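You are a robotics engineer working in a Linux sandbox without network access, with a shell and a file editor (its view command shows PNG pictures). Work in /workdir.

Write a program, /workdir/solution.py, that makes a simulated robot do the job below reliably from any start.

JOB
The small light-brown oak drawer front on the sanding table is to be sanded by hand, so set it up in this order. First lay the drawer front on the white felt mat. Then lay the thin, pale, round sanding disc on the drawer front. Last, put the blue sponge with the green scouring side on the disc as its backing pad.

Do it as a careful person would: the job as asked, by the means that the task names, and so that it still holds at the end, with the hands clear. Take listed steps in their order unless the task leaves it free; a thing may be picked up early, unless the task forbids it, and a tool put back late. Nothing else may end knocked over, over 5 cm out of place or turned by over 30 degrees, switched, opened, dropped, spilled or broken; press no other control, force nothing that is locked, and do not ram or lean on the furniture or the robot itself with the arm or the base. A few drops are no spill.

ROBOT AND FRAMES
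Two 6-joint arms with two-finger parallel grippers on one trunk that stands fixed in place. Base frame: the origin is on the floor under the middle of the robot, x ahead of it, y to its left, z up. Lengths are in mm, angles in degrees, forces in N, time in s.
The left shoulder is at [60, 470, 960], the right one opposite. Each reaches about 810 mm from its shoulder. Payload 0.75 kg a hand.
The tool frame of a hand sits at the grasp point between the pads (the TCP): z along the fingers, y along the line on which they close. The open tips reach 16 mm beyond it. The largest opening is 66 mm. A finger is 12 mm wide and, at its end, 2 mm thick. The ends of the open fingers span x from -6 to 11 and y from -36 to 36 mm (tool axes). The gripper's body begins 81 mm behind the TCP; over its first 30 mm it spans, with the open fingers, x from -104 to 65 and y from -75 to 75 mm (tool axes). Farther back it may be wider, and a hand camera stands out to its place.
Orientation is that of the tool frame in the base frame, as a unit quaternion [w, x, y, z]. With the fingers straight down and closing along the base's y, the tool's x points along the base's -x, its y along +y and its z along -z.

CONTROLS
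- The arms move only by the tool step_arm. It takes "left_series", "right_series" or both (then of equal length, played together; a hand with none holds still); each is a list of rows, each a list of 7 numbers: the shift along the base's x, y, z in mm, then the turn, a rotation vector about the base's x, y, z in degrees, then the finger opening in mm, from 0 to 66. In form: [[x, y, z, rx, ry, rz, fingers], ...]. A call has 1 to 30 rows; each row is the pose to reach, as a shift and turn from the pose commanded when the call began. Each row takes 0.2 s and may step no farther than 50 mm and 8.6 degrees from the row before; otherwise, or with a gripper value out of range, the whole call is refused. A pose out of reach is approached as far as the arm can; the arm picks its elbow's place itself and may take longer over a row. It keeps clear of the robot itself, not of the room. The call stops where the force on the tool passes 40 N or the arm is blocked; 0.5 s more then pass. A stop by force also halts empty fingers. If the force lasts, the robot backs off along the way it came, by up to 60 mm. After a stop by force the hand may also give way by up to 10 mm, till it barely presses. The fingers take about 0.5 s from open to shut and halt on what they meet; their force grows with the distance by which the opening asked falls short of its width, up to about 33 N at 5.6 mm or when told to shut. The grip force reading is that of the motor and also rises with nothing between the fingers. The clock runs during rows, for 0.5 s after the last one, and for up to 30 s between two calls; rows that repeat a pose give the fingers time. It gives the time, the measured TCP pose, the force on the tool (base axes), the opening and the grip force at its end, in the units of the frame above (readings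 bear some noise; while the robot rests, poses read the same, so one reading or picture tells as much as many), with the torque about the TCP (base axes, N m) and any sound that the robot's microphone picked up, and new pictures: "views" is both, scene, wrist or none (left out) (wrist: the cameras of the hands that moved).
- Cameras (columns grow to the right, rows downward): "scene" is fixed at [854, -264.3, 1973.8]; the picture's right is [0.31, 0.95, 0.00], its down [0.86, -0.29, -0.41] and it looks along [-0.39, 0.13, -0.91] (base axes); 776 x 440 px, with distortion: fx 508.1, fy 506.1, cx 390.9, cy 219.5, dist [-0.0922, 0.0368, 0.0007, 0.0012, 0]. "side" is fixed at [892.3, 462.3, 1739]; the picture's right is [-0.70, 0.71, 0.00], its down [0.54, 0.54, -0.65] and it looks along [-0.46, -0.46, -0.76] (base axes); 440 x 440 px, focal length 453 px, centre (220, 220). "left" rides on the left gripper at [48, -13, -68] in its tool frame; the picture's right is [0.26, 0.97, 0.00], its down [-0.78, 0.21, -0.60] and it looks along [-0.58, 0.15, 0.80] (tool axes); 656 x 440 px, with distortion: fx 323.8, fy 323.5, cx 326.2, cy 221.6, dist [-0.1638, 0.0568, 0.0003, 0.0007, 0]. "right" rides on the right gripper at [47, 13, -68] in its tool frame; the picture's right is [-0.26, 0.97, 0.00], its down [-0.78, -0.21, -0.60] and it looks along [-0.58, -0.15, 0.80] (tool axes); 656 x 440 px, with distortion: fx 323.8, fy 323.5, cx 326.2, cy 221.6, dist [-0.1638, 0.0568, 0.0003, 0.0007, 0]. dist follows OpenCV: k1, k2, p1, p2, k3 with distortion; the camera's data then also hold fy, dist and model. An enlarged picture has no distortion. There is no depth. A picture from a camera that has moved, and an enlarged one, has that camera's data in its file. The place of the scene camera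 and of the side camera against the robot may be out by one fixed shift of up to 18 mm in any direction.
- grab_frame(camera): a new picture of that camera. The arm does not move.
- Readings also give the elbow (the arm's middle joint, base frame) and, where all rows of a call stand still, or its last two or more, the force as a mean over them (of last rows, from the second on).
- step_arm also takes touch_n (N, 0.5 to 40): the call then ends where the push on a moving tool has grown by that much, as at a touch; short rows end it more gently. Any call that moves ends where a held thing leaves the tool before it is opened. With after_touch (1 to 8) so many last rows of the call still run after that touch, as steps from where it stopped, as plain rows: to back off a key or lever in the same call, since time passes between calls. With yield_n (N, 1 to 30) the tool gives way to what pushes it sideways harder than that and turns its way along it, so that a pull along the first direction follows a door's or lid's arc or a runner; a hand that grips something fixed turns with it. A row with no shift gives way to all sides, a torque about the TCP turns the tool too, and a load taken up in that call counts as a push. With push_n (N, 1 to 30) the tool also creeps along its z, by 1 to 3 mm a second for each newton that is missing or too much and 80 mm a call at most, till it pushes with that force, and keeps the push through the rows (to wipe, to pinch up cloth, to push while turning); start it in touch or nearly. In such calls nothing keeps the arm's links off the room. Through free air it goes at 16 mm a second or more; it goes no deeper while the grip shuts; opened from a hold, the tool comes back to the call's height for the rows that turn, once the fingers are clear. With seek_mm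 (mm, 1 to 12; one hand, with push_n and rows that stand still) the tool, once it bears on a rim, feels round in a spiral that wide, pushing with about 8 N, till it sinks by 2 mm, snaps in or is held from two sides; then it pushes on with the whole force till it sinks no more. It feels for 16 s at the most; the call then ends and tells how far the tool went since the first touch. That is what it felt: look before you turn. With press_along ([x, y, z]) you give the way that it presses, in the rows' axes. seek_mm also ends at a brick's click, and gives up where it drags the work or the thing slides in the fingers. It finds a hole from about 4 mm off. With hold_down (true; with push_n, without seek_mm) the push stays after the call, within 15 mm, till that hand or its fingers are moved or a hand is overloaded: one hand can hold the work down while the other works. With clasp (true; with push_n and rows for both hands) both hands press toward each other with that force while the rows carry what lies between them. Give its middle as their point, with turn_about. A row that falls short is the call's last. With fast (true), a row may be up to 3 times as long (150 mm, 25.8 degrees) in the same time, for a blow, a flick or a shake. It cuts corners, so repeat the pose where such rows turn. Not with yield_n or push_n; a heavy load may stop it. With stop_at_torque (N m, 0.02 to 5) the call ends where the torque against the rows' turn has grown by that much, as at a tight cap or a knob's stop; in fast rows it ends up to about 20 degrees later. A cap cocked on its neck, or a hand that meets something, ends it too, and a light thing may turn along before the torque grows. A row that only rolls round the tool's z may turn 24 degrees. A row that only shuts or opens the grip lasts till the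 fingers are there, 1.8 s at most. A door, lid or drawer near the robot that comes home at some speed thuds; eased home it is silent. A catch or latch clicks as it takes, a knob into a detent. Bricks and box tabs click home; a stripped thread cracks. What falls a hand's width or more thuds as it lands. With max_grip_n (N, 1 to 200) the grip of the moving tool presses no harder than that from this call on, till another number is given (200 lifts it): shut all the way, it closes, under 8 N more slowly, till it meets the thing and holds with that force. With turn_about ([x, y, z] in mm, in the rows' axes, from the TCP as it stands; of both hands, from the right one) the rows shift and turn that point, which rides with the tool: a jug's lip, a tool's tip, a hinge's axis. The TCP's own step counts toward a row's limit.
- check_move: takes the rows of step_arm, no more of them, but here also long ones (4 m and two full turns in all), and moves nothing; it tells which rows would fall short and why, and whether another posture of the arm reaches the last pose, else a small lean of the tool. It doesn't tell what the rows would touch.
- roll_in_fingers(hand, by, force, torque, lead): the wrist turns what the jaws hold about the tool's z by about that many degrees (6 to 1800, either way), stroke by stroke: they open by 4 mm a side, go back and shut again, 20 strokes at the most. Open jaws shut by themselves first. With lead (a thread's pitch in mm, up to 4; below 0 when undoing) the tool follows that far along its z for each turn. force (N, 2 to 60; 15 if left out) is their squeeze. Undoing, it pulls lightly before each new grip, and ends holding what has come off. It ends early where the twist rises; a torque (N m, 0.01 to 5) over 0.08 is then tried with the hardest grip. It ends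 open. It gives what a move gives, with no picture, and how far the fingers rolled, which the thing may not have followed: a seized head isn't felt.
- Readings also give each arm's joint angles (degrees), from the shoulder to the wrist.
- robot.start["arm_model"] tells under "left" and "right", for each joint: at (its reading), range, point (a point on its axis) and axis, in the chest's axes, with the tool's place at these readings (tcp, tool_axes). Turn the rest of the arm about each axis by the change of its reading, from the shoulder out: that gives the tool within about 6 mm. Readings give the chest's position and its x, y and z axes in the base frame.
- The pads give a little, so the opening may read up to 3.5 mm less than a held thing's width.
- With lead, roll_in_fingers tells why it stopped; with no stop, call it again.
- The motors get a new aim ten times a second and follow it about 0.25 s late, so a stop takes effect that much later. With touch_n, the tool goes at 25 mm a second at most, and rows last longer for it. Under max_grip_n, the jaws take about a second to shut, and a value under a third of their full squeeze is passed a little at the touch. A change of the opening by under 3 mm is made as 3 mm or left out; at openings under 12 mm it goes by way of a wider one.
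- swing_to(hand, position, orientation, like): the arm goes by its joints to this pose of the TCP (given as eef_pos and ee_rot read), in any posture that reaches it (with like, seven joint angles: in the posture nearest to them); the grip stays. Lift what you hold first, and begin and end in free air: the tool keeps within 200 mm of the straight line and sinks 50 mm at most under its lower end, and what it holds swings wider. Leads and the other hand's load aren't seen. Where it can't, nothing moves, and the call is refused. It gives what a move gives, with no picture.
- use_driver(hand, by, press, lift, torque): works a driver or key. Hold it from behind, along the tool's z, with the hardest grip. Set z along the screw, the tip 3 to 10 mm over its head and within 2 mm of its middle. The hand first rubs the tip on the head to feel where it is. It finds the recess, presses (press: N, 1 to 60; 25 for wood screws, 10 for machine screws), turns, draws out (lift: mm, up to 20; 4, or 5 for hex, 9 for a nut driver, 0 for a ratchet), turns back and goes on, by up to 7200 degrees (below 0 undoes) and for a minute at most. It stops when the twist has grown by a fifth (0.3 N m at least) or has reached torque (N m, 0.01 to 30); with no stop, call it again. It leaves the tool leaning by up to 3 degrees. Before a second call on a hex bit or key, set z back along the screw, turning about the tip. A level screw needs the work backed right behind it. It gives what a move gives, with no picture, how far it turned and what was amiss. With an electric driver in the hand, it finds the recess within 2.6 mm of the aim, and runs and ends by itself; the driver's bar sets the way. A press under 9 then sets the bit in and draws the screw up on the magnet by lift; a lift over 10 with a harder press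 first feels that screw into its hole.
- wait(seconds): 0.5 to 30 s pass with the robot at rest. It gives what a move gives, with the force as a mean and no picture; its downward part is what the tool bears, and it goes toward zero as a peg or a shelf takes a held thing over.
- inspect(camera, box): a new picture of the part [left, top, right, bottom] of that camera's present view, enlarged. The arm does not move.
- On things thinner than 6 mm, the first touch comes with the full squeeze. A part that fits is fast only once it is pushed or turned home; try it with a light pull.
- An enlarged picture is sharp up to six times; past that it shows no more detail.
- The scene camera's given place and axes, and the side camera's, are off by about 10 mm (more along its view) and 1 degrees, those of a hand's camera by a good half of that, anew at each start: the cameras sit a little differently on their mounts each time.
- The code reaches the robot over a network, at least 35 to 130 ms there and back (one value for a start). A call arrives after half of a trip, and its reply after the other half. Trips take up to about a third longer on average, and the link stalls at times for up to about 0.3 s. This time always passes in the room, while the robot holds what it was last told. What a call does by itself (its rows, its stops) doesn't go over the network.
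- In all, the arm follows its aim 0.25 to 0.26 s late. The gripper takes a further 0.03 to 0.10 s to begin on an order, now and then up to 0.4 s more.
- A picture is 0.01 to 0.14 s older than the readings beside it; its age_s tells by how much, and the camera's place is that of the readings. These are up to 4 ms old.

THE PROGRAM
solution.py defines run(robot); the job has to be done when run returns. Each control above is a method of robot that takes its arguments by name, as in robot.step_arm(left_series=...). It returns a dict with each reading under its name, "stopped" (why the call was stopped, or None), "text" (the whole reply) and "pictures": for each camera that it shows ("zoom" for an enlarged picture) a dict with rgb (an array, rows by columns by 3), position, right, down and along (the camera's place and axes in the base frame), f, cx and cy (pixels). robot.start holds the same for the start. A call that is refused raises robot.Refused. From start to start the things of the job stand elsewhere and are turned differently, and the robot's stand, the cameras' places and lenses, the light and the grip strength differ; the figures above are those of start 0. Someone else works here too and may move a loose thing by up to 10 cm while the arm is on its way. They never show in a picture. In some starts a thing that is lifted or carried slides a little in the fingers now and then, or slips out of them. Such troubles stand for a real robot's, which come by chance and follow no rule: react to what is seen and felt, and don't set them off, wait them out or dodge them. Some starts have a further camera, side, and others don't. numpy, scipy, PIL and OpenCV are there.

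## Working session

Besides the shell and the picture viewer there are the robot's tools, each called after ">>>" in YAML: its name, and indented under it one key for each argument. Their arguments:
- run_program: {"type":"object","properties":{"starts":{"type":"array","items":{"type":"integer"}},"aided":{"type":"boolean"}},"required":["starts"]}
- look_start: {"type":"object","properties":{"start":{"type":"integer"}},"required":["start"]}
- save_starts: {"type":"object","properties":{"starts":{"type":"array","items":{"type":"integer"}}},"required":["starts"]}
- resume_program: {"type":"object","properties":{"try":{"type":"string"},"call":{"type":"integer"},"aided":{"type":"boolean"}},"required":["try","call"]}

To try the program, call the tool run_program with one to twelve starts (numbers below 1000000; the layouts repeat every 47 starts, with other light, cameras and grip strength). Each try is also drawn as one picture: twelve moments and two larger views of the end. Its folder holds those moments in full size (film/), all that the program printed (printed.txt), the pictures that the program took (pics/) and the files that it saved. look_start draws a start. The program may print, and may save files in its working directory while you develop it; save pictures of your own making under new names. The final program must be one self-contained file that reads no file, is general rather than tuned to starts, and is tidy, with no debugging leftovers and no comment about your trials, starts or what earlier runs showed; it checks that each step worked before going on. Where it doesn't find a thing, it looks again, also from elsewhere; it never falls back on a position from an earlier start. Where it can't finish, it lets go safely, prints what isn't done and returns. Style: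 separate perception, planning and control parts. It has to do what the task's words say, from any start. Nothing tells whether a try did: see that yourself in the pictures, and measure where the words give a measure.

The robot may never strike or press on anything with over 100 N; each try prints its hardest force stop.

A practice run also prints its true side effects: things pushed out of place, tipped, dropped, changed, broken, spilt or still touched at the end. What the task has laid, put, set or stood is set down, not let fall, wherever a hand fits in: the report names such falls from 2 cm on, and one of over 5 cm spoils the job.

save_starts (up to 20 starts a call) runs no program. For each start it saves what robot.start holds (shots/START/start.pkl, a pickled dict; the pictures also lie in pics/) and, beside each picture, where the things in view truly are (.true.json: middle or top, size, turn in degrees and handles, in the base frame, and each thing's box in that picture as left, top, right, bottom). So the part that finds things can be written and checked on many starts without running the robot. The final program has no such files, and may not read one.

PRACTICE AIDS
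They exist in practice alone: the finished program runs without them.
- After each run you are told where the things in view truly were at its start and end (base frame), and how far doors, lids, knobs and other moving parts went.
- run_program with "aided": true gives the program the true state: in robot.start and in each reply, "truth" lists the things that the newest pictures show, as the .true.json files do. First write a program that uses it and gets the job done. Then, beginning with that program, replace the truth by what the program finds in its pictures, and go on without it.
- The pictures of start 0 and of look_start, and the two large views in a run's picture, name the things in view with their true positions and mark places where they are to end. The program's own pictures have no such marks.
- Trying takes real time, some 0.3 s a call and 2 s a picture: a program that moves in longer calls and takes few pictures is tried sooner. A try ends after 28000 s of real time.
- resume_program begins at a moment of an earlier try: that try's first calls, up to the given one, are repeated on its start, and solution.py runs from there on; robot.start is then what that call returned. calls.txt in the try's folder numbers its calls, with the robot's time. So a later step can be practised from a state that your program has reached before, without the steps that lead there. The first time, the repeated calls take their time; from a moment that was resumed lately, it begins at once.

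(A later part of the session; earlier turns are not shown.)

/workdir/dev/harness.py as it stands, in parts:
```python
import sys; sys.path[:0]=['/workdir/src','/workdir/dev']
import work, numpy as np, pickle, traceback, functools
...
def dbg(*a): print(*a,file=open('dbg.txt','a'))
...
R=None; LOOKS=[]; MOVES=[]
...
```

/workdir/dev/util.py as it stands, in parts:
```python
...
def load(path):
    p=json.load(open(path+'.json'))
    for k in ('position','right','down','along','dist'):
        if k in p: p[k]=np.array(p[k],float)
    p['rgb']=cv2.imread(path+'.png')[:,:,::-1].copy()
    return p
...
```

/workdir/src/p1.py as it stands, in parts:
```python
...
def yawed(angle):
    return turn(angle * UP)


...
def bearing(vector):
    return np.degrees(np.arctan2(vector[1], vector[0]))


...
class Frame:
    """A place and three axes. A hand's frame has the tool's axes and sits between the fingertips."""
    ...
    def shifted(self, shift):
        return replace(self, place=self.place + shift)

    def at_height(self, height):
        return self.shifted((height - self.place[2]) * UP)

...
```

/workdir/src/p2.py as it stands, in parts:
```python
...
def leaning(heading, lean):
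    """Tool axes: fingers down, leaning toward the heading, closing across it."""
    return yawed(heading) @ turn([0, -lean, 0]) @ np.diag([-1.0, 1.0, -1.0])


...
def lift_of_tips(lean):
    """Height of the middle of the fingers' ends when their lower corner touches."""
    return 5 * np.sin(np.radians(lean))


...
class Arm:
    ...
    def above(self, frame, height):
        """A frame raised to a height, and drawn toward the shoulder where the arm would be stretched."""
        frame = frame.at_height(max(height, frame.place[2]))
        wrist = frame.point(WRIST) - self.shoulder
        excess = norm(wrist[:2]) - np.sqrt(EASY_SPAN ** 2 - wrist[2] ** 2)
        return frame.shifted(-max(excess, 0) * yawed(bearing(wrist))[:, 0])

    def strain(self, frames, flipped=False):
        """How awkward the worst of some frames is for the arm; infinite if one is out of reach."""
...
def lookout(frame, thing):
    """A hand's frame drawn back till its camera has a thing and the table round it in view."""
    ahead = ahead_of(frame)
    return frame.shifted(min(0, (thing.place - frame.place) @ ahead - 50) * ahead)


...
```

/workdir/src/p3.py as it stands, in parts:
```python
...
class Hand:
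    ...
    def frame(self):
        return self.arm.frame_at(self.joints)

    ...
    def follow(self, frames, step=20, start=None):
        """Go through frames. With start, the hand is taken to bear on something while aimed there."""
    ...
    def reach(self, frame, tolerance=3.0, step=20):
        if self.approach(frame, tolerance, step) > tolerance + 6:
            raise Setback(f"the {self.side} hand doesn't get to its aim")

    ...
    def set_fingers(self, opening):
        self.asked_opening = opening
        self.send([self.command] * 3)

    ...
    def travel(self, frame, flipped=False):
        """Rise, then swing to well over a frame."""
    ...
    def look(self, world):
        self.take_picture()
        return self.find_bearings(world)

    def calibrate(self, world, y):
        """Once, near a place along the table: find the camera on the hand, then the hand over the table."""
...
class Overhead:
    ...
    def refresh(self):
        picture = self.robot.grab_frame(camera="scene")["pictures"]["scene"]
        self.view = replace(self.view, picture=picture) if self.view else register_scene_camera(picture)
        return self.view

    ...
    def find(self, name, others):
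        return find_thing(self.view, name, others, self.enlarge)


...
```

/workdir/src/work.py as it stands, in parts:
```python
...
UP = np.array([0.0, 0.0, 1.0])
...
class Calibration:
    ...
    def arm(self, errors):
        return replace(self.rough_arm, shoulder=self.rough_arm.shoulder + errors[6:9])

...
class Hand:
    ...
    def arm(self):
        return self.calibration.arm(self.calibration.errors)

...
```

>>> run_program:
  starts: [20,29,30,31,32,33,47,55,56,60,63,64]
  aided: true

```text
start 20: the program ran to its end; ended at 163 s after 168 calls; force stops 0; side effects: none; picture: runs/024_start20/film.png
truly, at the start (base frame, mm): oak drawer front middle [557.0, -315.0, 930.0], turned -27.0 degrees; clean filter mat middle [510.0, -65.0, 924.0], turned -90.0 degrees; new P240 sanding disc middle [554.0, 138.0, 921.0], turned 76.0 degrees; sponge middle [632.0, 392.0, 936.0]
truly, at the end (base frame, mm): oak drawer front middle [510.0, -61.0, 936.0], turned 1.0 degrees; clean filter mat middle [510.0, -64.0, 923.0], turned -90.0 degrees; new P240 sanding disc middle [508.0, -61.0, 947.0], turned 4.0 degrees; sponge middle [508.0, -61.0, 965.0]
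truly, parts that move: fan filter louvre turns from 0 (shut) to 80 (open) degrees: -0 at the start, -0 to -0 on the way, -0 at the end; sander switch slides from 0 (shut) to 10 (open) mm: 0 at the start, 0 to 0 on the way, 0 at the end
Setback: the front isn't where it was
Done.

start 29: the program ran to its end; ended at 175 s after 166 calls; force stops 0; side effects: none; picture: runs/024_start29/film.png
truly, at the start (base frame, mm): oak drawer front middle [516.0, -258.0, 930.0], turned -92.0 degrees; clean filter mat middle [510.0, -15.0, 924.0], turned -90.0 degrees; new P240 sanding disc middle [522.0, 210.0, 921.0], turned 82.0 degrees; sponge middle [491.0, 512.0, 936.0]; emergency stop middle [688.0, -841.0, 870.0], slid to 0.0 (shut 0.0, open 6.0); zone selector middle [670.0, -876.0, 859.0], turned to 0.0 degrees (shut 0.0, open 90.0); yellow reset button middle [650.0, -909.0, 853.0], slid to -0.0 (shut 0.0, open 4.0)
truly, at the end (base frame, mm): oak drawer front middle [510.0, -18.0, 936.0], turned -1.0 degrees; clean filter mat middle [510.0, -15.0, 923.0], turned -90.0 degrees; new P240 sanding disc middle [512.0, -18.0, 947.0], turned 11.0 degrees; sponge middle [509.0, -16.0, 965.0]
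truly, parts that move: emergency stop slides from 0 (shut) to 6 (open) mm: 0 at the start, 0 to 0 on the way, 0 at the end; zone selector turns from 0 (shut) to 90 (open) degrees: 0 at the start, 0 to 0 on the way, 0 at the end; yellow reset button slides from 0 (shut) to 4 (open) mm: -0 at the start, -0 to -0 on the way, -0 at the end; fan filter louvre turns from 0 (shut) to 80 (open) degrees: -0 at the start, -0 to -0 on the way, -0 at the end; sander switch slides from 0 (shut) to 10 (open) mm: 0 at the start, 0 to 0 on the way, 0 at the end
Setback: the front isn't where it was
Done.

start 30: the program ran to its end; ended at 146 s after 143 calls; force stops 0; side effects: none; picture: runs/024_start30/film.png
truly, at the start (base frame, mm): oak drawer front middle [556.0, -316.0, 930.0], turned 179.0 degrees; clean filter mat middle [510.0, -65.0, 924.0], turned -90.0 degrees; new P240 sanding disc middle [516.0, 130.0, 921.0], turned 26.0 degrees; sponge middle [650.0, 245.0, 936.0]
truly, at the end (base frame, mm): oak drawer front middle [511.0, -68.0, 936.0], turned 179.0 degrees; clean filter mat middle [510.0, -65.0, 923.0], turned -90.0 degrees; new P240 sanding disc middle [506.0, -67.0, 947.0], turned -44.0 degrees; sponge middle [504.0, -65.0, 965.0]
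truly, parts that move: fan filter louvre turns from 0 (shut) to 80 (open) degrees: -0 at the start, -0 to -0 on the way, -0 at the end
Done.

start 31: the program ran to its end; ended at 155 s after 174 calls; force stops 0; side effects: none; picture: runs/024_start31/film.png
truly, at the start (base frame, mm): oak drawer front middle [548.0, -326.0, 930.0], turned 168.0 degrees; clean filter mat middle [510.0, -65.0, 924.0], turned -90.0 degrees; new P240 sanding disc middle [579.0, 91.0, 921.0], turned -85.0 degrees; sponge middle [636.0, 392.0, 936.0]
truly, at the end (base frame, mm): oak drawer front middle [512.0, -68.0, 936.0], turned 179.0 degrees; clean filter mat middle [510.0, -65.0, 923.0], turned -90.0 degrees; new P240 sanding disc middle [497.0, -104.0, 946.0], turned -169.0 degrees; sponge middle [508.0, -65.0, 961.0]
truly, parts that move: fan filter louvre turns from 0 (shut) to 80 (open) degrees: -0 at the start, -0 to -0 on the way, -0 at the end; sander switch slides from 0 (shut) to 10 (open) mm: 0 at the start, 0 to 0 on the way, 0 at the end
Setback: no way to pull the disc to the table's edge
Setback: no way to pull the disc to the table's edge
Setback: no way to pull the disc to the table's edge
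Setback: no way to pull the disc to the table's edge
Not done.

start 32: the program ran to its end; ended at 168 s after 162 calls; force stops 0; side effects: none; picture: runs/024_start32/film.png
truly, at the start (base frame, mm): oak drawer front middle [582.0, -266.0, 930.0], turned 1.0 degrees; clean filter mat middle [510.0, -15.0, 924.0], turned -90.0 degrees; new P240 sanding disc middle [609.0, 157.0, 921.0], turned -10.0 degrees; sponge middle [584.0, 387.0, 936.0]; emergency stop middle [688.0, -841.0, 870.0], slid to 0.0 (shut 0.0, open 6.0); zone selector middle [670.0, -876.0, 859.0], turned to 0.0 degrees (shut 0.0, open 90.0); vacuum selector middle [628.0, -937.0, 855.0], turned to 0.0 degrees (shut 0.0, open 60.0); yellow reset button middle [650.0, -909.0, 853.0], slid to -0.0 (shut 0.0, open 4.0)
truly, at the end (base frame, mm): oak drawer front middle [510.0, -18.0, 936.0], turned -1.0 degrees; clean filter mat middle [510.0, -15.0, 923.0], turned -90.0 degrees; new P240 sanding disc middle [506.0, -17.0, 947.0], turned -81.0 degrees; sponge middle [507.0, -18.0, 965.0]
truly, parts that move: emergency stop slides from 0 (shut) to 6 (open) mm: 0 at the start, 0 to 0 on the way, 0 at the end; zone selector turns from 0 (shut) to 90 (open) degrees: 0 at the start, 0 to 0 on the way, 0 at the end; vacuum selector turns from 0 (shut) to 60 (open) degrees: 0 at the start, 0 to 0 on the way, 0 at the end; yellow reset button slides from 0 (shut) to 4 (open) mm: -0 at the start, -0 to -0 on the way, -0 at the end; fan filter louvre turns from 0 (shut) to 80 (open) degrees: -0 at the start, -0 to -0 on the way, -0 at the end; sander switch slides from 0 (shut) to 10 (open) mm: 0 at the start, 0 to 0 on the way, 0 at the end
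Setback: the fingers missed the drawer front's rim
Done.

start 33: the program ran to its end; ended at 171 s after 169 calls; force stops 0; side effects: none; picture: runs/024_start33/film.png
truly, at the start (base frame, mm): oak drawer front middle [577.0, -296.0, 930.0], turned 8.0 degrees; clean filter mat middle [510.0, -65.0, 924.0], turned -90.0 degrees; new P240 sanding disc middle [526.0, 167.0, 921.0], turned 97.0 degrees; sponge middle [526.0, 337.0, 936.0]
truly, at the end (base frame, mm): oak drawer front middle [505.0, -65.0, 936.0], turned 0.0 degrees; clean filter mat middle [510.0, -65.0, 923.0], turned -90.0 degrees; new P240 sanding disc middle [504.0, -62.0, 947.0], turned 33.0 degrees; sponge middle [501.0, -63.0, 965.0]
truly, parts that move: fan filter louvre turns from 0 (shut) to 80 (open) degrees: -0 at the start, -0 to -0 on the way, -0 at the end
Done.

start 47: the program ran to its end; ended at 143 s after 152 calls; force stops 0; side effects: none; picture: runs/024_start47/film.png
truly, at the start (base frame, mm): oak drawer front middle [552.0, -208.0, 930.0], turned 8.0 degrees; clean filter mat middle [510.0, 35.0, 924.0], turned -90.0 degrees; new P240 sanding disc middle [615.0, 207.0, 921.0], turned -77.0 degrees; sponge middle [554.0, 353.0, 936.0]; emergency stop middle [688.0, -791.0, 870.0], slid to 0.0 (shut 0.0, open 6.0); zone selector middle [670.0, -826.0, 859.0], turned to 0.0 degrees (shut 0.0, open 90.0); vacuum selector middle [628.0, -887.0, 855.0], turned to 0.0 degrees (shut 0.0, open 60.0); yellow reset button middle [650.0, -859.0, 853.0], slid to -0.0 (shut 0.0, open 4.0); red stop button middle [610.0, -918.0, 849.0], slid to -0.0 (shut 0.0, open 4.0); green start button middle [590.0, -949.0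, 847.0], slid to -0.0 (shut 0.0, open 4.0)
truly, at the end (base frame, mm): oak drawer front middle [512.0, 32.0, 936.0], turned -1.0 degrees; clean filter mat middle [510.0, 35.0, 923.0], turned -90.0 degrees; new P240 sanding disc middle [508.0, 33.0, 947.0], turned -141.0 degrees; sponge middle [505.0, 35.0, 965.0]
truly, parts that move: emergency stop slides from 0 (shut) to 6 (open) mm: 0 at the start, 0 to 0 on the way, 0 at the end; zone selector turns from 0 (shut) to 90 (open) degrees: 0 at the start, 0 to 0 on the way, 0 at the end; vacuum selector turns from 0 (shut) to 60 (open) degrees: 0 at the start, 0 to 0 on the way, 0 at the end; yellow reset button slides from 0 (shut) to 4 (open) mm: -0 at the start, -0 to -0 on the way, -0 at the end; red stop button slides from 0 (shut) to 4 (open) mm: -0 at the start, -0 to -0 on the way, -0 at the end; green start button slides from 0 (shut) to 4 (open) mm: -0 at the start, -0 to -0 on the way, -0 at the end
Done.

start 55: the program ran to its end; ended at 160 s after 156 calls; force stops 0; side effects: none; picture: runs/024_start55/film.png
truly, at the start (base frame, mm): oak drawer front middle [569.0, -362.0, 930.0], turned -156.0 degrees; clean filter mat middle [510.0, -115.0, 924.0], turned -90.0 degrees; new P240 sanding disc middle [501.0, 139.0, 921.0], turned 99.0 degrees; sponge middle [626.0, 270.0, 936.0]
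truly, at the end (base frame, mm): oak drawer front middle [511.0, -114.0, 936.0], turned 180.0 degrees; clean filter mat middle [510.0, -114.0, 923.0], turned -90.0 degrees; new P240 sanding disc middle [512.0, -116.0, 948.0], turned 27.0 degrees; sponge middle [509.0, -111.0, 965.0]
truly, parts that move: fan filter louvre turns from 0 (shut) to 80 (open) degrees: -0 at the start, -0 to -0 on the way, -0 at the end; sander switch slides from 0 (shut) to 10 (open) mm: 0 at the start, 0 to 0 on the way, 0 at the end
Done.

start 56: the program ran to its end; ended at 160 s after 165 calls; force stops 0; side effects: none; picture: runs/024_start56/film.png
truly, at the start (base frame, mm): oak drawer front middle [574.0, -212.0, 930.0], turned 92.0 degrees; clean filter mat middle [510.0, 35.0, 924.0], turned -90.0 degrees; new P240 sanding disc middle [622.0, 203.0, 921.0], turned 92.0 degrees; sponge middle [558.0, 434.0, 936.0]; emergency stop middle [688.0, -791.0, 870.0], slid to 0.0 (shut 0.0, open 6.0); zone selector middle [670.0, -826.0, 859.0], turned to 0.0 degrees (shut 0.0, open 90.0); vacuum selector middle [628.0, -887.0, 855.0], turned to 0.0 degrees (shut 0.0, open 60.0); yellow reset button middle [651.0, -859.0, 853.0], slid to -0.0 (shut 0.0, open 4.0); red stop button middle [610.0, -918.0, 849.0], slid to -0.0 (shut 0.0, open 4.0); green start button middle [590.0, -949.0, 847.0], slid to -0.0 (shut 0.0, open 4.0)
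truly, at the end (base frame, mm): oak drawer front middle [510.0, 33.0, 936.0], turned 179.0 degrees; clean filter mat middle [510.0, 35.0, 923.0], turned -90.0 degrees; new P240 sanding disc middle [511.0, 40.0, 945.0], turned 28.0 degrees; sponge middle [503.0, 44.0, 963.0]
truly, parts that move: emergency stop slides from 0 (shut) to 6 (open) mm: 0 at the start, 0 to 0 on the way, 0 at the end; zone selector turns from 0 (shut) to 90 (open) degrees: 0 at the start, 0 to 0 on the way, 0 at the end; vacuum selector turns from 0 (shut) to 60 (open) degrees: 0 at the start, 0 to 0 on the way, 0 at the end; yellow reset button slides from 0 (shut) to 4 (open) mm: -0 at the start, -0 to -0 on the way, -0 at the end; red stop button slides from 0 (shut) to 4 (open) mm: -0 at the start, -0 to -0 on the way, -0 at the end; green start button slides from 0 (shut) to 4 (open) mm: -0 at the start, -0 to -0 on the way, -0 at the end; fan filter louvre turns from 0 (shut) to 80 (open) degrees: -0 at the start, -0 to -0 on the way, -0 at the end; sander switch slides from 0 (shut) to 10 (open) mm: -0 at the start, -0 to -0 on the way, -0 at the end
Setback: the front isn't where it was
Done.

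start 60: the program ran to its end; ended at 67 s after 95 calls; force stops 0; side effects: none; picture: runs/024_start60/film.png
truly, at the start (base frame, mm): oak drawer front middle [590.0, -297.0, 930.0], turned 0.0 degrees; clean filter mat middle [560.0, -65.0, 924.0], turned -90.0 degrees; new P240 sanding disc middle [619.0, 145.0, 921.0], turned -93.0 degrees; sponge middle [690.0, 329.0, 936.0]
truly, at the end (base frame, mm): oak drawer front middle [562.0, -65.0, 936.0], turned -1.0 degrees; clean filter mat middle [560.0, -64.0, 923.0], turned -90.0 degrees; new P240 sanding disc middle [647.0, 93.0, 921.0], turned -92.0 degrees; sponge middle [690.0, 329.0, 936.0]
truly, parts that move: fan filter louvre turns from 0 (shut) to 80 (open) degrees: -0 at the start, -0 to -0 on the way, -0 at the end
Setback: no way to pull the disc to the table's edge
Setback: no way to pull the disc to the table's edge
Setback: no way to pull the disc to the table's edge
Setback: no way to pull the disc to the table's edge
Setback: no way to pull the disc to the table's edge
Setback: no way to pull the disc to the table's edge
Setback: no way to pull the disc to the table's edge
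Not done.

start 63: the program ran to its end; ended at 206 s after 198 calls; force stops 0; side effects: none; picture: runs/024_start63/film.png
truly, at the start (base frame, mm): oak drawer front middle [587.0, -361.0, 930.0], turned -36.0 degrees; clean filter mat middle [510.0, -115.0, 924.0], turned -90.0 degrees; new P240 sanding disc middle [508.0, 106.0, 921.0], turned 70.0 degrees; sponge middle [483.0, 390.0, 936.0]
truly, at the end (base frame, mm): oak drawer front middle [511.0, -117.0, 936.0], turned -1.0 degrees; clean filter mat middle [510.0, -114.0, 923.0], turned -90.0 degrees; new P240 sanding disc middle [511.0, -122.0, 947.0], turned -3.0 degrees; sponge middle [509.0, -114.0, 965.0]
truly, parts that move: fan filter louvre turns from 0 (shut) to 80 (open) degrees: -0 at the start, -0 to -0 on the way, -0 at the end
Setback: the front isn't where it was
Done.

start 64: the program ran to its end; ended at 157 s after 154 calls; force stops 0; side effects: none; picture: runs/024_start64/film.png
truly, at the start (base frame, mm): oak drawer front middle [501.0, -271.0, 930.0], turned 39.0 degrees; clean filter mat middle [460.0, -15.0, 924.0], turned -90.0 degrees; new P240 sanding disc middle [547.0, 199.0, 921.0], turned 48.0 degrees; sponge middle [456.0, 445.0, 936.0]
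truly, at the end (base frame, mm): oak drawer front middle [456.0, -14.0, 936.0], turned 0.0 degrees; clean filter mat middle [460.0, -15.0, 923.0], turned -90.0 degrees; new P240 sanding disc middle [461.0, -18.0, 948.0], turned -26.0 degrees; sponge middle [459.0, -17.0, 965.0]
truly, parts that move: fan filter louvre turns from 0 (shut) to 80 (open) degrees: -0 at the start, -0 to -0 on the way, -0 at the end; sander switch slides from 0 (shut) to 10 (open) mm: 0 at the start, 0 to 0 on the way, 0 at the end
Done.
```

```bash
cd /workdir; python dev/summ.py 024
```

```text
024_start20 drag_front drag_front carry_front rake_disc carry_disc put_sponge | f-m [0. 3.] d-f [-2.  0.] s-d [0. 0.] z [16. 27. 45.]
      #16 Setback: the front isn't where it was
024_start29 drag_front drag_front carry_front rake_disc carry_disc put_sponge | f-m [ 0. -3.] d-f [2. 0.] s-d [-3.  2.] z [16. 27. 45.]
      #155 put_sponge disc moved [ 4. -1.  0.]
      #16 Setback: the front isn't where it was
024_start30 drag_front carry_front rake_disc carry_disc put_sponge | f-m [ 1. -3.] d-f [-5.  1.] s-d [-2.  2.] z [16. 27. 45.]
024_start31 drag_front carry_front rake_disc carry_disc put_sponge rake_disc rake_disc rake_disc rake_disc | f-m [ 2. -3.] d-f [-15. -36.] s-d [11. 39.] z [16. 26. 41.]
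      #134 put_sponge disc moved [-16. -31.  -1.]
      #139 put_sponge disc moved [ 4. -2.  0.]
      #150 Setback: no way to pull the disc to the table's edge
      #158 Setback: no way to pull the disc to the table's edge
      #166 Setback: no way to pull the disc to the table's edge
      #174 Setback: no way to pull the disc to the table's edge
      #174 Not done.
024_start32 drag_front drag_front carry_front rake_disc carry_disc put_sponge | f-m [ 0. -3.] d-f [-4.  1.] s-d [ 1. -1.] z [16. 27. 45.]
      #21 Setback: the fingers missed the drawer front's rim
024_start33 drag_front carry_front rake_disc rake_disc carry_disc put_sponge | f-m [-5.  0.] d-f [-1.  3.] s-d [-3. -1.] z [16. 27. 45.]
024_start47 drag_front carry_front rake_disc carry_disc put_sponge | f-m [ 2. -3.] d-f [-4.  1.] s-d [-3.  2.] z [16. 27. 45.]
024_start55 drag_front carry_front rake_disc carry_disc put_sponge | f-m [1. 0.] d-f [ 1. -2.] s-d [-3.  5.] z [16. 28. 45.]
      #129 STOP stopped in row 3 (left hand): the held thing left 
024_start56 drag_front drag_front carry_front rake_disc carry_disc put_sponge | f-m [ 0. -2.] d-f [1. 7.] s-d [-8.  4.] z [16. 25. 43.]
      #16 Setback: the front isn't where it was
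024_start60 carry_front rake_disc rake_disc rake_disc rake_disc rake_disc rake_disc rake_disc rake_disc | f-m [ 2. -1.] d-f [ 85. 158.] s-d [ 43. 236.] z [16.  1. 16.]
      #65 Setback: no way to pull the disc to the table's edge
      #70 Setback: no way to pull the disc to the table's edge
      #75 Setback: no way to pull the disc to the table's edge
      #80 Setback: no way to pull the disc to the table's edge
      #85 Setback: no way to pull the disc to the table's edge
      #90 Setback: no way to pull the disc to the table's edge
024_start63 drag_front carry_front drag_front carry_front rake_disc carry_disc put_sponge | f-m [ 1. -3.] d-f [ 0. -5.] s-d [-2.  8.] z [16. 27. 45.]
      #167 STOP stopped in row 3 (left hand): the held thing left 
      #41 Setback: the front isn't where it was
024_start64 drag_front carry_front rake_disc carry_disc put_sponge | f-m [-4.  1.] d-f [ 5. -4.] s-d [-2.  1.] z [16. 28. 45.]
      #142 put_sponge disc moved [ 5. -3.  0.]
```

```bash
cd /workdir; F='look #\|mat \[\|SURVEY'; echo 31; awk '/STEP put_sponge/{f=1} f' runs/024_start31/dbg.txt | grep -v "$F\|front \[" | sed -n '6,20p' | cut -c1-150; echo 60;  awk '/STEP rake_disc/{f=1} f' runs/024_start60/dbg.txt | grep -v "$F\|front \[" | sed -n '1,16p' | cut -c1-150; echo 33; awk '/STEP rake_disc/{f=1} f' runs/024_start33/dbg.txt | grep -v "$F\|front \[\|sponge" | sed -n '1,24p' | cut -c1-150; cd dev; python - <<E
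import sys; sys.path.insert(0,'../src')
import pickle,numpy as np
for run,a,b in (('024_start31',126,139),):
  L=pickle.load(open(f'/workdir/runs/{run}/log.pkl','rb'))
  for n,k,kw,r in L['calls']:
    if a<=n<=b and k=='step_arm':
        print(n,[(t['centre'],t['top_z']) for t in r.get('truth') or [] if 'sponge' in t['name']], r['left_opening'],r['left_grasp_force'],r['left_eef_pos'])
E
```

```text
31
  reach 1 err [-0.  -1.9  0.9] #127 t124.1 l tip [156.3 456.3  42.9] op 65.9 gf 0.0 F [3 0 7] q [  1  17  93  21  34 -32]
  reach 1 err [-0.5  0.3 -0.2] #128 t125.7 l tip [155.9 458.5  13.8] op 65.9 gf 0.0 F [4 0 7] q [  1  18  96  24  29 -35]
  fingers (12,) #129 t128.0 l tip [156.3 459.4  12.6] op 14.3 gf 11.3 F [-4  0  3] q [  2  18  96  23  28 -34]
  reach 1 err [-2.6  1.6 -5. ] #130 t129.0 l tip [153.8 459.8  39. ] op 14.0 gf 11.0 F [ -1   0 -10] q [  1  16  94  20  34 -31]
  reach 1 err [ 0.5  1.1 -0.6] #131 t133.0 l tip [ 82.5 171.7  43.4] op 14.3 gf 11.1 F [-16  11  -4] q [35 22 85  5 34 -7]
  confirm #132 disc [ 60.1 -25.8  26.5] yaw -90.0 exp [ 60.2 -26.   26.5] 1.00 30.0 true [ 59.5 -26. ] z[26. 29.] yaw -158.0 tilt 0
  reach 1 err [ 2.3 -1.2 -2.3] #133 t134.1 l tip [ 84.3 169.4  70.2] op 14.3 gf 11.0 F [ -1   1 -10] q [35 21 81  4 39 -7]
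  reach 2 err [-0.5 -0.8 -0.8] #135 t137.6 l tip [40.6 11.6 71.7] op 14.3 gf 11.3 F [-19  21  -7] q [49 38 52  1 50 -1]
  confirm #136 sponge [ 59.2 -20.8  57.5] yaw -104.6 exp [ 57.  -23.7  57.5] 0.64 12.0 true [ 53.5 -19. ] z[92.] yaw None tilt None
  reach 1 err [ 1.8  0.2 -0.4] #137 t138.6 l tip [42.8 12.6 72.1] op 14.0 gf 10.7 F [ 16 -19   1] q [49 38 53  1 50 -2]
  follow C err [ 0.2 -0.2  0.4] #138 t140.8 l tip [43.  12.3 41.9] op 14.3 gf 11.5 F [ 3 -4  8] q [49 38 58  1 44 -2]
  let_go (66, 4) #139 t144.6 l tip [41.5 12.4 40.4] op 65.9 gf 0.1 F [ 7 -7  2] q [49 38 58  1 44 -2]
  follow   err [  0.5   0.4 -11.7] #140 t146.4 l tip [34.2 21.9 73.7] op 65.9 gf 0.1 F [ 0  0 -9] q [49 35 56  1 50 -1]
  follow   err [0.3 0.7 3.6] #141 t147.4 l tip [ 23.1  35.5 133.6] op 65.9 gf 0.0 F [-1  1 -8] q [49 31 52  1 58 -1]
  travel #142 t149.3 l tip [-173.2  512.8  193.4] op 65.9 gf 0.1 F [11 -1  8] q [  0 -24 101   0 103   0] 
60
STEP rake_disc #47 t44.1
  fingers (40,) #48 t45.8 l tip [-39.5 249.6 153.3] op 39.9 gf 0.0 F [-2  1  0] q [ 34  23  52  -4 100  34]
  travel #49 t47.7 l tip [ 75.4 206.9 119.2] op 39.9 gf 0.0 F [ 17 -12   4] q [32 19 75 -9 43 13] 
  reach 1 err [-0.3  1.1  1.4] #51 t49.1 l tip [ 74.5 210.5  61.4] op 39.9 gf 0.1 F [ 2 -1  7] q [ 33  20  86 -13  31  17]
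  confirm #53 disc [120.4 189.1   0. ] yaw -90.0 exp [120.5 189.1   0. ] 1.00 30.0 true [120.5 188. ] z[0. 2.] yaw -93.0 tilt 0
  follow   err [-0.2  0.9 -1.3] #54 t51.2 l tip [167.9 172.1  36.7] op 39.9 gf 0.1 F [-18  10  -1] q [31 43 52 -7 42 11]
  reach 1 err [-0.5  1.7 -0.9] #55 t52.2 l tip [187.8 160.8  12.6] op 39.9 gf 0.1 F [-24  14  -3] q [31 50 43 -7 43 11]
  follow C err [ 2.9 -0.9 10. ] #56 t53.5 l tip [191.2 158.2   6.6] op 40.1 gf 0.2 F [ 7 -3 11] q [31 50 45 -8 39 12]
  follow C err [ 1.9 -2.7  8.1] #57 t56.7 l tip [ 79.6 205.4   4.6] op 39.9 gf 0.0 F [ 16 -10   2] q [ 33  24  91 -19  19  24]
  follow   err [ 1.2 -2.5 -0.1] #58 t57.8 l tip [ 82.6 203.9  28.5] op 39.9 gf 0.0 F [ 0  0 -9] q [ 33  23  87 -15  25  20]
  follow   err [-1.7 -0.1  0.2] #59 t59.2 l tip [ 80.9 203.9 130.2] op 39.9 gf 0.0 F [ 0 -1 -8] q [33 19 74 -9 42 14]
  travel #60 t61.1 l tip [-213.2  513.1  189.6] op 39.9 gf 0.0 F [10 -2  6] q [  0 -24 101   0 103   0] 
    disc [148.8 137.3   0. ] yaw -90.0 true [148.5 136. ] z[0. 2.] yaw -92.0 tilt 0
    sponge [192.1 373.4   0. ] yaw 41.1 true [191.5 372. ] z[32.] yaw None tilt None
STEP rake_disc #65 t61.1
PRINT #65 Setback: no way to pull the disc to the table's edge
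33
STEP rake_disc #68 t65.0
  fingers (40,) #69 t66.9 l tip [ 11.8 241.4 144.6] op 40.0 gf 0.2 F [-3  3 -2] q [34 24 52 -4 98 35]
  travel #70 t68.3 l tip [ 27.5 208.4 122.4] op 40.0 gf 0.0 F [ 17 -15   7] q [ 43  16  73 -21  71  46] 
  reach 1 err [-0.7  0.4  1.1] #72 t70.0 l tip [ 25.3 209.8  61.1] op 40.0 gf 0.1 F [ 2 -2  6] q [ 44  16  85 -24  58  53]
  confirm #74 disc [ 76.3 209.    0. ] yaw -90.0 exp [ 76.  209.4   0. ] 0.62 15.3 true [ 77.5 210. ] z[0. 2.] yaw 97.0 tilt 0
  follow   err [-1.  -0.7 -4.9] #75 t72.5 l tip [148.5 209.2  33.1] op 40.0 gf 0.2 F [-24  15  -7] q [ 34  39  52 -18  65  39]
  reach 2 err [-0.1 -0.1 -1.7] #77 t74.3 l tip [150.1 209.3  10.8] op 40.0 gf 0.1 F [14 -9  4] q [ 34  40  56 -19  60  40]
  follow C err [ 2.1 -1.4 10. ] #78 t75.7 l tip [152.3 208.    5.5] op 39.6 gf 0.1 F [10 -9 17] q [ 34  39  58 -20  57  41]
  follow C err [ 5.9  1.7 10.1] #79 t77.7 l tip [ 89.1 211.1   5.6] op 40.0 gf 0.0 F [ 19 -10   6] q [ 38  28  78 -24  51  50]
  follow   err [-0.1 -1.1 -3.1] #80 t78.9 l tip [ 87.1 208.3  24.4] op 40.0 gf 0.1 F [-2  3 -8] q [ 39  28  74 -22  56  47]
  follow   err [-1.2 -0.4  1.3] #81 t80.3 l tip [ 85.9 207.9 131.3] op 40.0 gf 0.1 F [-18  13 -10] q [ 39  27  55 -18  74  39]
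  travel #82 t82.1 l tip [-173.   511.6  189.8] op 40.0 gf 0.1 F [11 -1  7] q [  0 -24 101   0 102   0] 
    disc [117.4 163.1   0. ] yaw -90.0 true [118.5 164. ] z[0. 2.] yaw 100.0 tilt 0
STEP rake_disc #89 t82.1
  fingers (40,) #90 t84.9 l tip [-174.6  512.1  188.9] op 40.0 gf 0.1 F [9 0 5] q [  0 -24 101   0 102   0]
  travel #91 t86.6 l tip [ 64.6 174.9 134.8] op 40.0 gf 0.0 F [-13  13  -5] q [ 45  17  76 -32  53  49] 
  reach 1 err [-0.3  0.1  1.3] #93 t88.3 l tip [ 67.7 170.7  61.3] op 40.0 gf 0.0 F [ 3 -2  6] q [ 45  20  85 -39  43  59]
  confirm #95 disc [117.8 163.    0. ] yaw -90.0 exp [117.4 163.1   0. ] 0.83 22.2 true [118.5 164. ] z[0. 2.] yaw 100.0 tilt 0
  follow   err [-1.4  0.7 -1.8] #96 t90.7 l tip [183.4 157.3  36.2] op 40.0 gf 0.0 F [-21  16  -5] q [ 38  42  53 -28  47  42]
  reach 3 err [-1.   1.3 -0.8] #99 t93.3 l tip [189.7 153.2  12.7] op 40.0 gf 0.1 F [-6  4 -8] q [ 38  46  51 -28  47  42]
  follow C err [ 2.5 -0.4  7.9] #100 t95.0 l tip [193.3 151.5   4.4] op 40.3 gf 2.0 F [-1 -2 12] q [ 38  46  53 -31  43  45]
  follow C err [ 3.1 -1.5  9.4] #101 t97.8 l tip [ 85.6 167.    5.9] op 40.0 gf 0.2 F [ 14 -14  -1] q [ 44  26  88 -46  35  67]
  follow   err [-2.   0.1  1. ] #102 t99.1 l tip [ 84.5 167.9  29.6] op 40.0 gf 0.1 F [-1  1 -8] q [ 44  25  85 -40  38  60]
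  follow   err [ 0.8  0.5 -0.9] #103 t100.5 l tip [ 85.3 168.4 129.1] op 40.0 gf 0.0 F [  0   0 -10] q [ 44  21  71 -31  53  46]
127 [([636.0, 392.0, 936.0], 952.0)] 65.9 0.0 [601.1, 415.0, 976.5]
128 [([636.0, 392.0, 936.0], 952.0)] 65.9 0.0 [600.8, 417.0, 947.5]
129 [([633.0, 395.0, 937.0], 955.0)] 14.3 11.3 [601.1, 417.9, 946.2]
130 [([630.0, 395.0, 958.0], 978.0)] 14.0 11.0 [598.6, 418.3, 972.6]
131 [([549.0, 101.0, 954.0], 983.0)] 14.3 11.1 [529.6, 136.3, 976.0]
133 [([550.0, 98.0, 981.0], 1011.0)] 14.3 11.0 [531.2, 133.9, 1002.8]
134 [([502.0, -61.0, 978.0], 1007.0)] 14.3 11.5 [488.4, -21.0, 999.7]
135 [([502.0, -62.0, 982.0], 1012.0)] 14.3 11.3 [489.7, -22.2, 1004.5]
137 [([504.0, -61.0, 982.0], 1012.0)] 14.0 10.7 [491.9, -21.2, 1004.9]
138 [([505.0, -63.0, 964.0], 983.0)] 14.3 11.5 [492.3, -21.3, 974.7]
139 [([508.0, -65.0, 961.0], 979.0)] 65.9 0.1 [490.8, -21.3, 973.2]
```

```bash
cd /workdir; cat dev/exp.py; ls dev
```

```text
import harness as H, work, cv2, pickle, traceback, os
from harness import dbg, th
from work import *
SH=[]
def snap(job,hand,tag,thing):
    a=hand.picture()['rgb']; z=job.overhead.enlarge(thing).picture['rgb']
    im=np.hstack([cv2.resize(a,(492,330)),cv2.resize(z,(int(z.shape[1]*330/z.shape[0]),330))])[...,::-1].copy()
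    im=np.hstack([im,np.zeros((330,1100,3),np.uint8)])[:,:1000].copy()
    cv2.putText(im,f'{tag} op {hand.opening}',(5,20),0,.7,(0,0,255),2); cv2.imwrite(f'snap{len(SH):02d}.png',im); SH.append(tag)
    t=H.R.truth['sponge']; dbg('SNAP',tag,np.array(t['centre'])-H.R.org,'top',t['top_z']-920,'tip',hand.frame.place,'op',hand.opening,H.R.last.get('left_grasp_force'))
def main(f):
    def run(robot):
        H.R=H.Rob(robot); H.hooks()
        try:
            job=Job(H.R); job.look_over_table(); f(job)
        except Exception: dbg(traceback.format_exc()); print('exception')
        finally: pickle.dump(dict(looks=H.LOOKS,moves=H.MOVES,calls=H.R.calls,org=H.R.org),open('log.pkl','wb'))
    return run
def soft(f,*a,**k):
    try: f(*a,**k)
    except Setback as e: dbg('SOFT',str(e)[:70])
__pycache__
a.py
b.py
c.py
ctl.py
d.py
e.py
ed.py
exp.py
f.py
fing.py
fing2.py
g.py
g2.py
hand.py
harness.py
jo.py
lk.py
ls.py
m1.png
m2.png
m3.png
med.png
mont.py
mv.py
plan.py
summ.py
t.png
tile.py
util.py
views.pkl
views2.pkl
vis.py
```

```bash
cd /workdir; cat > solution.py <<'E'
import sys; sys.path.insert(0,'/workdir/dev')
from exp import *
@main
def run(job):
    h=job.left; h.calibrate(job.world,200)
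    for opening,lean,depth,off,way in ((30,25,4,0,(-40,0)),(30,25,8,0,(40,0)),(0,25,4,0,(0,40)),(30,40,4,-35,(0,-40)),(30,40,8,-35,(-30,0)),(30,10,6,-20,(30,0))):
        job.overhead.refresh(); disc=job.overhead.find('disc',[]); job.world['disc']=disc
        hd=bearing(disc.place-h.arm.shoulder)
        f=Frame(disc.place+off*yawed(hd)[:,0],leaning(hd,lean)).at_height(2+lift_of_tips(lean))
        if not np.isfinite(h.arm.strain([f])): dbg('RES skip'); continue
        h.set_fingers(opening); h.travel(lookout(f,disc)); h.look(job.world)
        h.reach(h.arm.above(f,35),5); h.reach(f.shifted(10*UP))
        p=-depth*UP
        h.follow([f.shifted(p)],5,start=h.frame); a=h.frame.place
        h.follow([f.shifted(p+[*way,0])],8,start=f.shifted(p)); b=h.frame.place; F=H.R.last['left_ft_force']
        h.follow([h.frame.shifted(30*UP)],10); h.travel(Frame(h.arm.shoulder + [220, 0, 150], leaning(0, 0)))
        job.overhead.refresh(); d2=job.overhead.find('disc',[])
        dbg('RES',opening,lean,depth,off,way,'hand',b-a,'z',round(a[2]-f.place[2],1),round(b[2]-f.place[2],1),'disc',d2.place-disc.place,F)
E
```

```text
(no output)
```

>>> run_program:
  starts: [19,62,57]
  aided: true

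```text
start 19: the program ran to its end; ended at 91 s after 92 calls; force stops 0; side effects: none; picture: runs/025_start19/film.png
truly, at the start (base frame, mm): oak drawer front middle [554.0, -273.0, 930.0], turned -21.0 degrees; clean filter mat middle [510.0, -15.0, 924.0], turned -90.0 degrees; new P240 sanding disc middle [542.0, 212.0, 921.0], turned -53.0 degrees; sponge middle [487.0, 545.0, 936.0]; emergency stop middle [688.0, -841.0, 870.0], slid to 0.0 (shut 0.0, open 6.0); zone selector middle [670.0, -876.0, 859.0], turned to 0.0 degrees (shut 0.0, open 90.0)
truly, at the end (base frame, mm): oak drawer front middle [554.0, -273.0, 930.0], turned -21.0 degrees; clean filter mat middle [510.0, -15.0, 924.0], turned -90.0 degrees; new P240 sanding disc middle [552.0, 208.0, 921.0], turned -52.0 degrees; sponge middle [487.0, 545.0, 936.0]; emergency stop middle [688.0, -841.0, 870.0], slid to 0.0 (shut 0.0, open 6.0); zone selector middle [670.0, -876.0, 859.0], turned to 0.0 degrees (shut 0.0, open 90.0)
truly, parts that move: emergency stop slides from 0 (shut) to 6 (open) mm: 0 at the start, 0 to 0 on the way, 0 at the end; zone selector turns from 0 (shut) to 90 (open) degrees: 0 at the start, 0 to 0 on the way, 0 at the end

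start 62: the program ran to its end; ended at 85 s after 92 calls; force stops 0; side effects: none; picture: runs/025_start62/film.png
truly, at the start (base frame, mm): oak drawer front middle [547.0, -249.0, 930.0], turned 11.0 degrees; clean filter mat middle [510.0, -15.0, 924.0], turned -90.0 degrees; new P240 sanding disc middle [545.0, 271.0, 921.0], turned 116.0 degrees; sponge middle [535.0, 466.0, 936.0]; emergency stop middle [688.0, -841.0, 870.0], slid to 0.0 (shut 0.0, open 6.0); zone selector middle [670.0, -876.0, 859.0], turned to 0.0 degrees (shut 0.0, open 90.0); yellow reset button middle [650.0, -909.0, 853.0], slid to -0.0 (shut 0.0, open 4.0); vacuum selector middle [628.0, -937.0, 855.0], turned to 0.0 degrees (shut 0.0, open 60.0)
truly, at the end (base frame, mm): oak drawer front middle [547.0, -249.0, 930.0], turned 11.0 degrees; clean filter mat middle [510.0, -15.0, 924.0], turned -90.0 degrees; new P240 sanding disc middle [553.0, 266.0, 921.0], turned 117.0 degrees; sponge middle [535.0, 466.0, 936.0]; emergency stop middle [688.0, -841.0, 870.0], slid to 0.0 (shut 0.0, open 6.0); zone selector middle [670.0, -876.0, 859.0], turned to 0.0 degrees (shut 0.0, open 90.0); yellow reset button middle [650.0, -909.0, 853.0], slid to -0.0 (shut 0.0, open 4.0); vacuum selector middle [628.0, -937.0, 855.0], turned to 0.0 degrees (shut 0.0, open 60.0)
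truly, parts that move: emergency stop slides from 0 (shut) to 6 (open) mm: 0 at the start, 0 to 0 on the way, 0 at the end; zone selector turns from 0 (shut) to 90 (open) degrees: 0 at the start, 0 to 0 on the way, 0 at the end; yellow reset button slides from 0 (shut) to 4 (open) mm: -0 at the start, -0 to -0 on the way, -0 at the end; vacuum selector turns from 0 (shut) to 60 (open) degrees: 0 at the start, 0 to 0 on the way, 0 at the end

start 57: the program ran to its end; ended at 93 s after 94 calls; force stops 0; side effects: none; picture: runs/025_start57/film.png
truly, at the start (base frame, mm): oak drawer front middle [553.0, -330.0, 930.0], turned 153.0 degrees; clean filter mat middle [510.0, -65.0, 924.0], turned -90.0 degrees; new P240 sanding disc middle [534.0, 244.0, 921.0], turned -140.0 degrees; sponge middle [514.0, 417.0, 936.0]; emergency stop middle [688.0, -891.0, 870.0], slid to 0.0 (shut 0.0, open 6.0)
truly, at the end (base frame, mm): oak drawer front middle [553.0, -330.0, 930.0], turned 153.0 degrees; clean filter mat middle [510.0, -65.0, 924.0], turned -90.0 degrees; new P240 sanding disc middle [538.0, 243.0, 921.0], turned -140.0 degrees; sponge middle [514.0, 417.0, 936.0]; emergency stop middle [688.0, -891.0, 870.0], slid to 0.0 (shut 0.0, open 6.0)
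truly, parts that move: emergency stop slides from 0 (shut) to 6 (open) mm: 0 at the start, 0 to 0 on the way, 0 at the end; sander switch slides from 0 (shut) to 10 (open) mm: 0 at the start, 0 to 0 on the way, 0 at the end
```

```bash
cd /workdir; grep -h "RES\|Error\|Setback" runs/025*/dbg.txt
```

```text
RES 30 25 4 0 (-40, 0) hand [-38.6   1.    0.3] z 0.7 1.0 disc [-3.4  0.1  0. ] [16.3, -6.4, 3.6]
RES 30 25 8 0 (40, 0) hand [37.9 -4.8  0.8] z 0.5 1.3 disc [11.7 -2.4  0. ] [-18.1, 6.3, 4.4]
RES 0 25 4 0 (0, 40) hand [-1.8 34.3  0.1] z 0.9 1.0 disc [-0.3  3.   0. ] [14.4, -9.2, 4.2]
RES 30 40 4 -35 (0, -40) hand [  2.1 -37.    0.2] z 0.8 1.0 disc [ 1.6 -4.4  0. ] [-10.3, 9.5, 1.1]
RES 30 40 8 -35 (-30, 0) hand [-28.2   2.    0.2] z 0.6 0.7 disc [-4.8  0.7  0. ] [15.2, -4.5, 2.2]
RES 30 10 6 -20 (30, 0) hand [28.5 -3.3  0.7] z 0.7 1.4 disc [ 5.1 -1.   0. ] [-21.3, 7.7, 2.0]
RES 30 25 4 0 (-40, 0) hand [-37.8   0.3   0.5] z -0.2 0.4 disc [-6.  0.  0.] [17.3, -6.8, 2.4]
RES 30 25 8 0 (40, 0) hand [37.5 -2.1  0.4] z -0.1 0.2 disc [ 8.2 -1.2  0. ] [-18.7, 5.9, 2.5]
RES 0 25 4 0 (0, 40) hand [ 0.2 38.9 -0.2] z 0.2 0.1 disc [0.5 8.2 0. ] [17.2, -7.5, 2.9]
RES 30 40 4 -35 (0, -40) hand [  0.7 -37.4   0.5] z 0.1 0.6 disc [ 1.3 -7.6  0. ] [-12.7, 9.6, 3.1]
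RES 30 40 8 -35 (-30, 0) hand [-28.    4.1   0.3] z 0.3 0.6 disc [-6.2  1.1  0. ] [15.1, -4.6, 2.0]
RES 30 10 6 -20 (30, 0) hand [28.7 -2.6 -0.1] z -0.1 -0.2 disc [ 6.7 -1.2  0. ] [-21.4, 6.9, 1.1]
RES 30 25 4 0 (-40, 0) hand [-37.4   1.9   0.1] z 0.2 0.4 disc [-5.6  0.4  0. ] [17.9, -4.9, 1.9]
RES 30 25 8 0 (40, 0) hand [38.1 -3.   0.4] z 0.0 0.4 disc [11.1 -1.9  0. ] [-19.0, 4.4, 3.6]
RES 0 25 4 0 (0, 40) hand [-1.2 37.4 -0.1] z -0.0 -0.1 disc [0.2 4.6 0. ] [16.9, -6.7, 3.1]
RES 30 40 4 -35 (0, -40) hand [  3.1 -35.2   0.7] z -0.0 0.7 disc [ 2.  -7.8  0. ] [-10.8, 9.4, 1.2]
RES 30 40 8 -35 (-30, 0) hand [-28.7   0.2   0. ] z 0.1 0.1 disc [-5.2  0.2  0. ] [14.5, -3.9, 1.4]
RES 30 10 6 -20 (30, 0) hand [28.2 -3.   0.4] z 0.3 0.6 disc [ 5.1 -1.   0. ] [-20.2, 5.8, 1.4]
```

```bash
cd /workdir; python - <<'E'
s=open('solution.py').read()
a=s.index('    for opening,lean'); b=s.index('\n',a)
s=s[:a]+'    for opening,lean,depth,off,way,step in ((30,40,8,10,(-40,0),1.5),(30,40,18,10,(40,0),8),(30,40,18,10,(-40,0),8),(30,40,18,10,(40,0),1.5),(30,40,18,10,(-40,0),1.5),(0,40,30,10,(40,0),8),(0,40,30,10,(-40,0),8),(60,45,18,10,(-40,0),20)):'+s[b:]
s=s.replace('[*way,0])],8,','[*way,0])],step,').replace("off,way,'hand'","off,way,step,'hand'")
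open('solution.py','w').write(s)
E
```

```text
(no output)
```

>>> run_program:
  starts: [6,11]
  aided: true

```text
start 6: the program ran to its end; ended at 138 s after 121 calls; force stops 0; side effects: none; picture: runs/026_start6/film.png
truly, at the start (base frame, mm): oak drawer front middle [575.0, -312.0, 930.0], turned -36.0 degrees; clean filter mat middle [510.0, -65.0, 924.0], turned -90.0 degrees; new P240 sanding disc middle [526.0, 206.0, 921.0], turned 108.0 degrees; sponge middle [497.0, 373.0, 936.0]
truly, at the end (base frame, mm): oak drawer front middle [575.0, -312.0, 930.0], turned -36.0 degrees; clean filter mat middle [510.0, -65.0, 924.0], turned -90.0 degrees; new P240 sanding disc middle [526.0, 200.0, 921.0], turned 108.0 degrees; sponge middle [497.0, 373.0, 936.0]

start 11: the program ran to its end; ended at 146 s after 124 calls; force stops 0; side effects: none; picture: runs/026_start11/film.png
truly, at the start (base frame, mm): oak drawer front middle [555.0, -308.0, 930.0], turned -23.0 degrees; clean filter mat middle [510.0, -65.0, 924.0], turned -90.0 degrees; new P240 sanding disc middle [549.0, 217.0, 921.0], turned 14.0 degrees; sponge middle [529.0, 371.0, 936.0]
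truly, at the end (base frame, mm): oak drawer front middle [555.0, -308.0, 930.0], turned -23.0 degrees; clean filter mat middle [510.0, -65.0, 924.0], turned -90.0 degrees; new P240 sanding disc middle [557.0, 210.0, 921.0], turned 15.0 degrees; sponge middle [529.0, 371.0, 936.0]
```

```bash
cd /workdir; grep -h "RES\|Error\|Setback" runs/026*/dbg.txt
```

```text
RES 30 40 8 10 (-40, 0) 1.5 hand [-39.3   1.8   0.5] z 0.5 0.9 disc [-6.4  0.4  0. ] [15.9, -6.7, 0.6]
RES 30 40 18 10 (40, 0) 8 hand [41.9 -4.1  0. ] z 0.4 0.4 disc [14.7 -3.   0. ] [-21.0, 6.0, 10.2]
RES 30 40 18 10 (-40, 0) 8 hand [-35.5   3.8   0.9] z 0.2 1.1 disc [-7.1  0.5  0. ] [18.7, -5.6, 7.3]
RES 30 40 18 10 (40, 0) 1.5 hand [36.6 -4.9  0.4] z 0.4 0.9 disc [ 6.5 -1.9  0. ] [-19.5, 6.2, 9.6]
RES 30 40 18 10 (-40, 0) 1.5 hand [-37.1   2.8   0.6] z 0.3 0.9 disc [-3.4 -0.2  0. ] [17.8, -6.1, 8.6]
RES 0 40 30 10 (40, 0) 8 hand [34.5 -6.9  0. ] z 0.5 0.5 disc [ 7.3 -2.2  0. ] [-24.9, 6.5, 16.5]
RES 0 40 30 10 (-40, 0) 8 hand [-32.1   2.7   0.8] z 0.5 1.2 disc [-3.3 -0.6  0. ] [19.8, -5.0, 13.9]
RES 60 45 18 10 (-40, 0) 20 hand [-38.8  -0.5  -0.2] z 0.7 0.5 disc [ 0.1 -0.1  0. ] [12.2, -6.5, 7.5]
RES 30 40 8 10 (-40, 0) 1.5 hand [-36.7   1.5  -0. ] z 1.3 1.3 disc [-6.6  0.2  0. ] [17.0, -9.4, 2.6]
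RES 30 40 18 10 (40, 0) 8 hand [35.8 -6.4  0.6] z 1.0 1.6 disc [ 8.1 -2.3  0. ] [-21.9, 7.7, 11.3]
RES 30 40 18 10 (-40, 0) 8 hand [-34.8   2.4   0.4] z 0.9 1.3 disc [-7.  -0.1  0. ] [18.0, -8.6, 8.0]
RES 30 40 18 10 (40, 0) 1.5 hand [35.9 -8.2  0.5] z 0.9 1.4 disc [ 7.2 -1.8  0. ] [-21.2, 6.4, 9.5]
RES 30 40 18 10 (-40, 0) 1.5 hand [-35.4   2.4   0.3] z 0.9 1.2 disc [-5.9  0.   0. ] [18.4, -9.3, 7.6]
RES 0 40 30 10 (40, 0) 8 hand [36.6 -8.9  0.5] z 0.8 1.4 disc [ 6.1 -1.9  0. ] [-24.5, 9.7, 15.7]
RES 0 40 30 10 (-40, 0) 8 hand [-32.2   2.6   0.5] z 0.9 1.3 disc [-3.3 -0.2  0. ] [20.1, -8.5, 12.7]
RES 60 45 18 10 (-40, 0) 20 hand [-40.8  -0.7  -0.1] z 0.9 0.7 disc [ 0.9 -0.4  0. ] [10.9, -8.9, 7.4]
```

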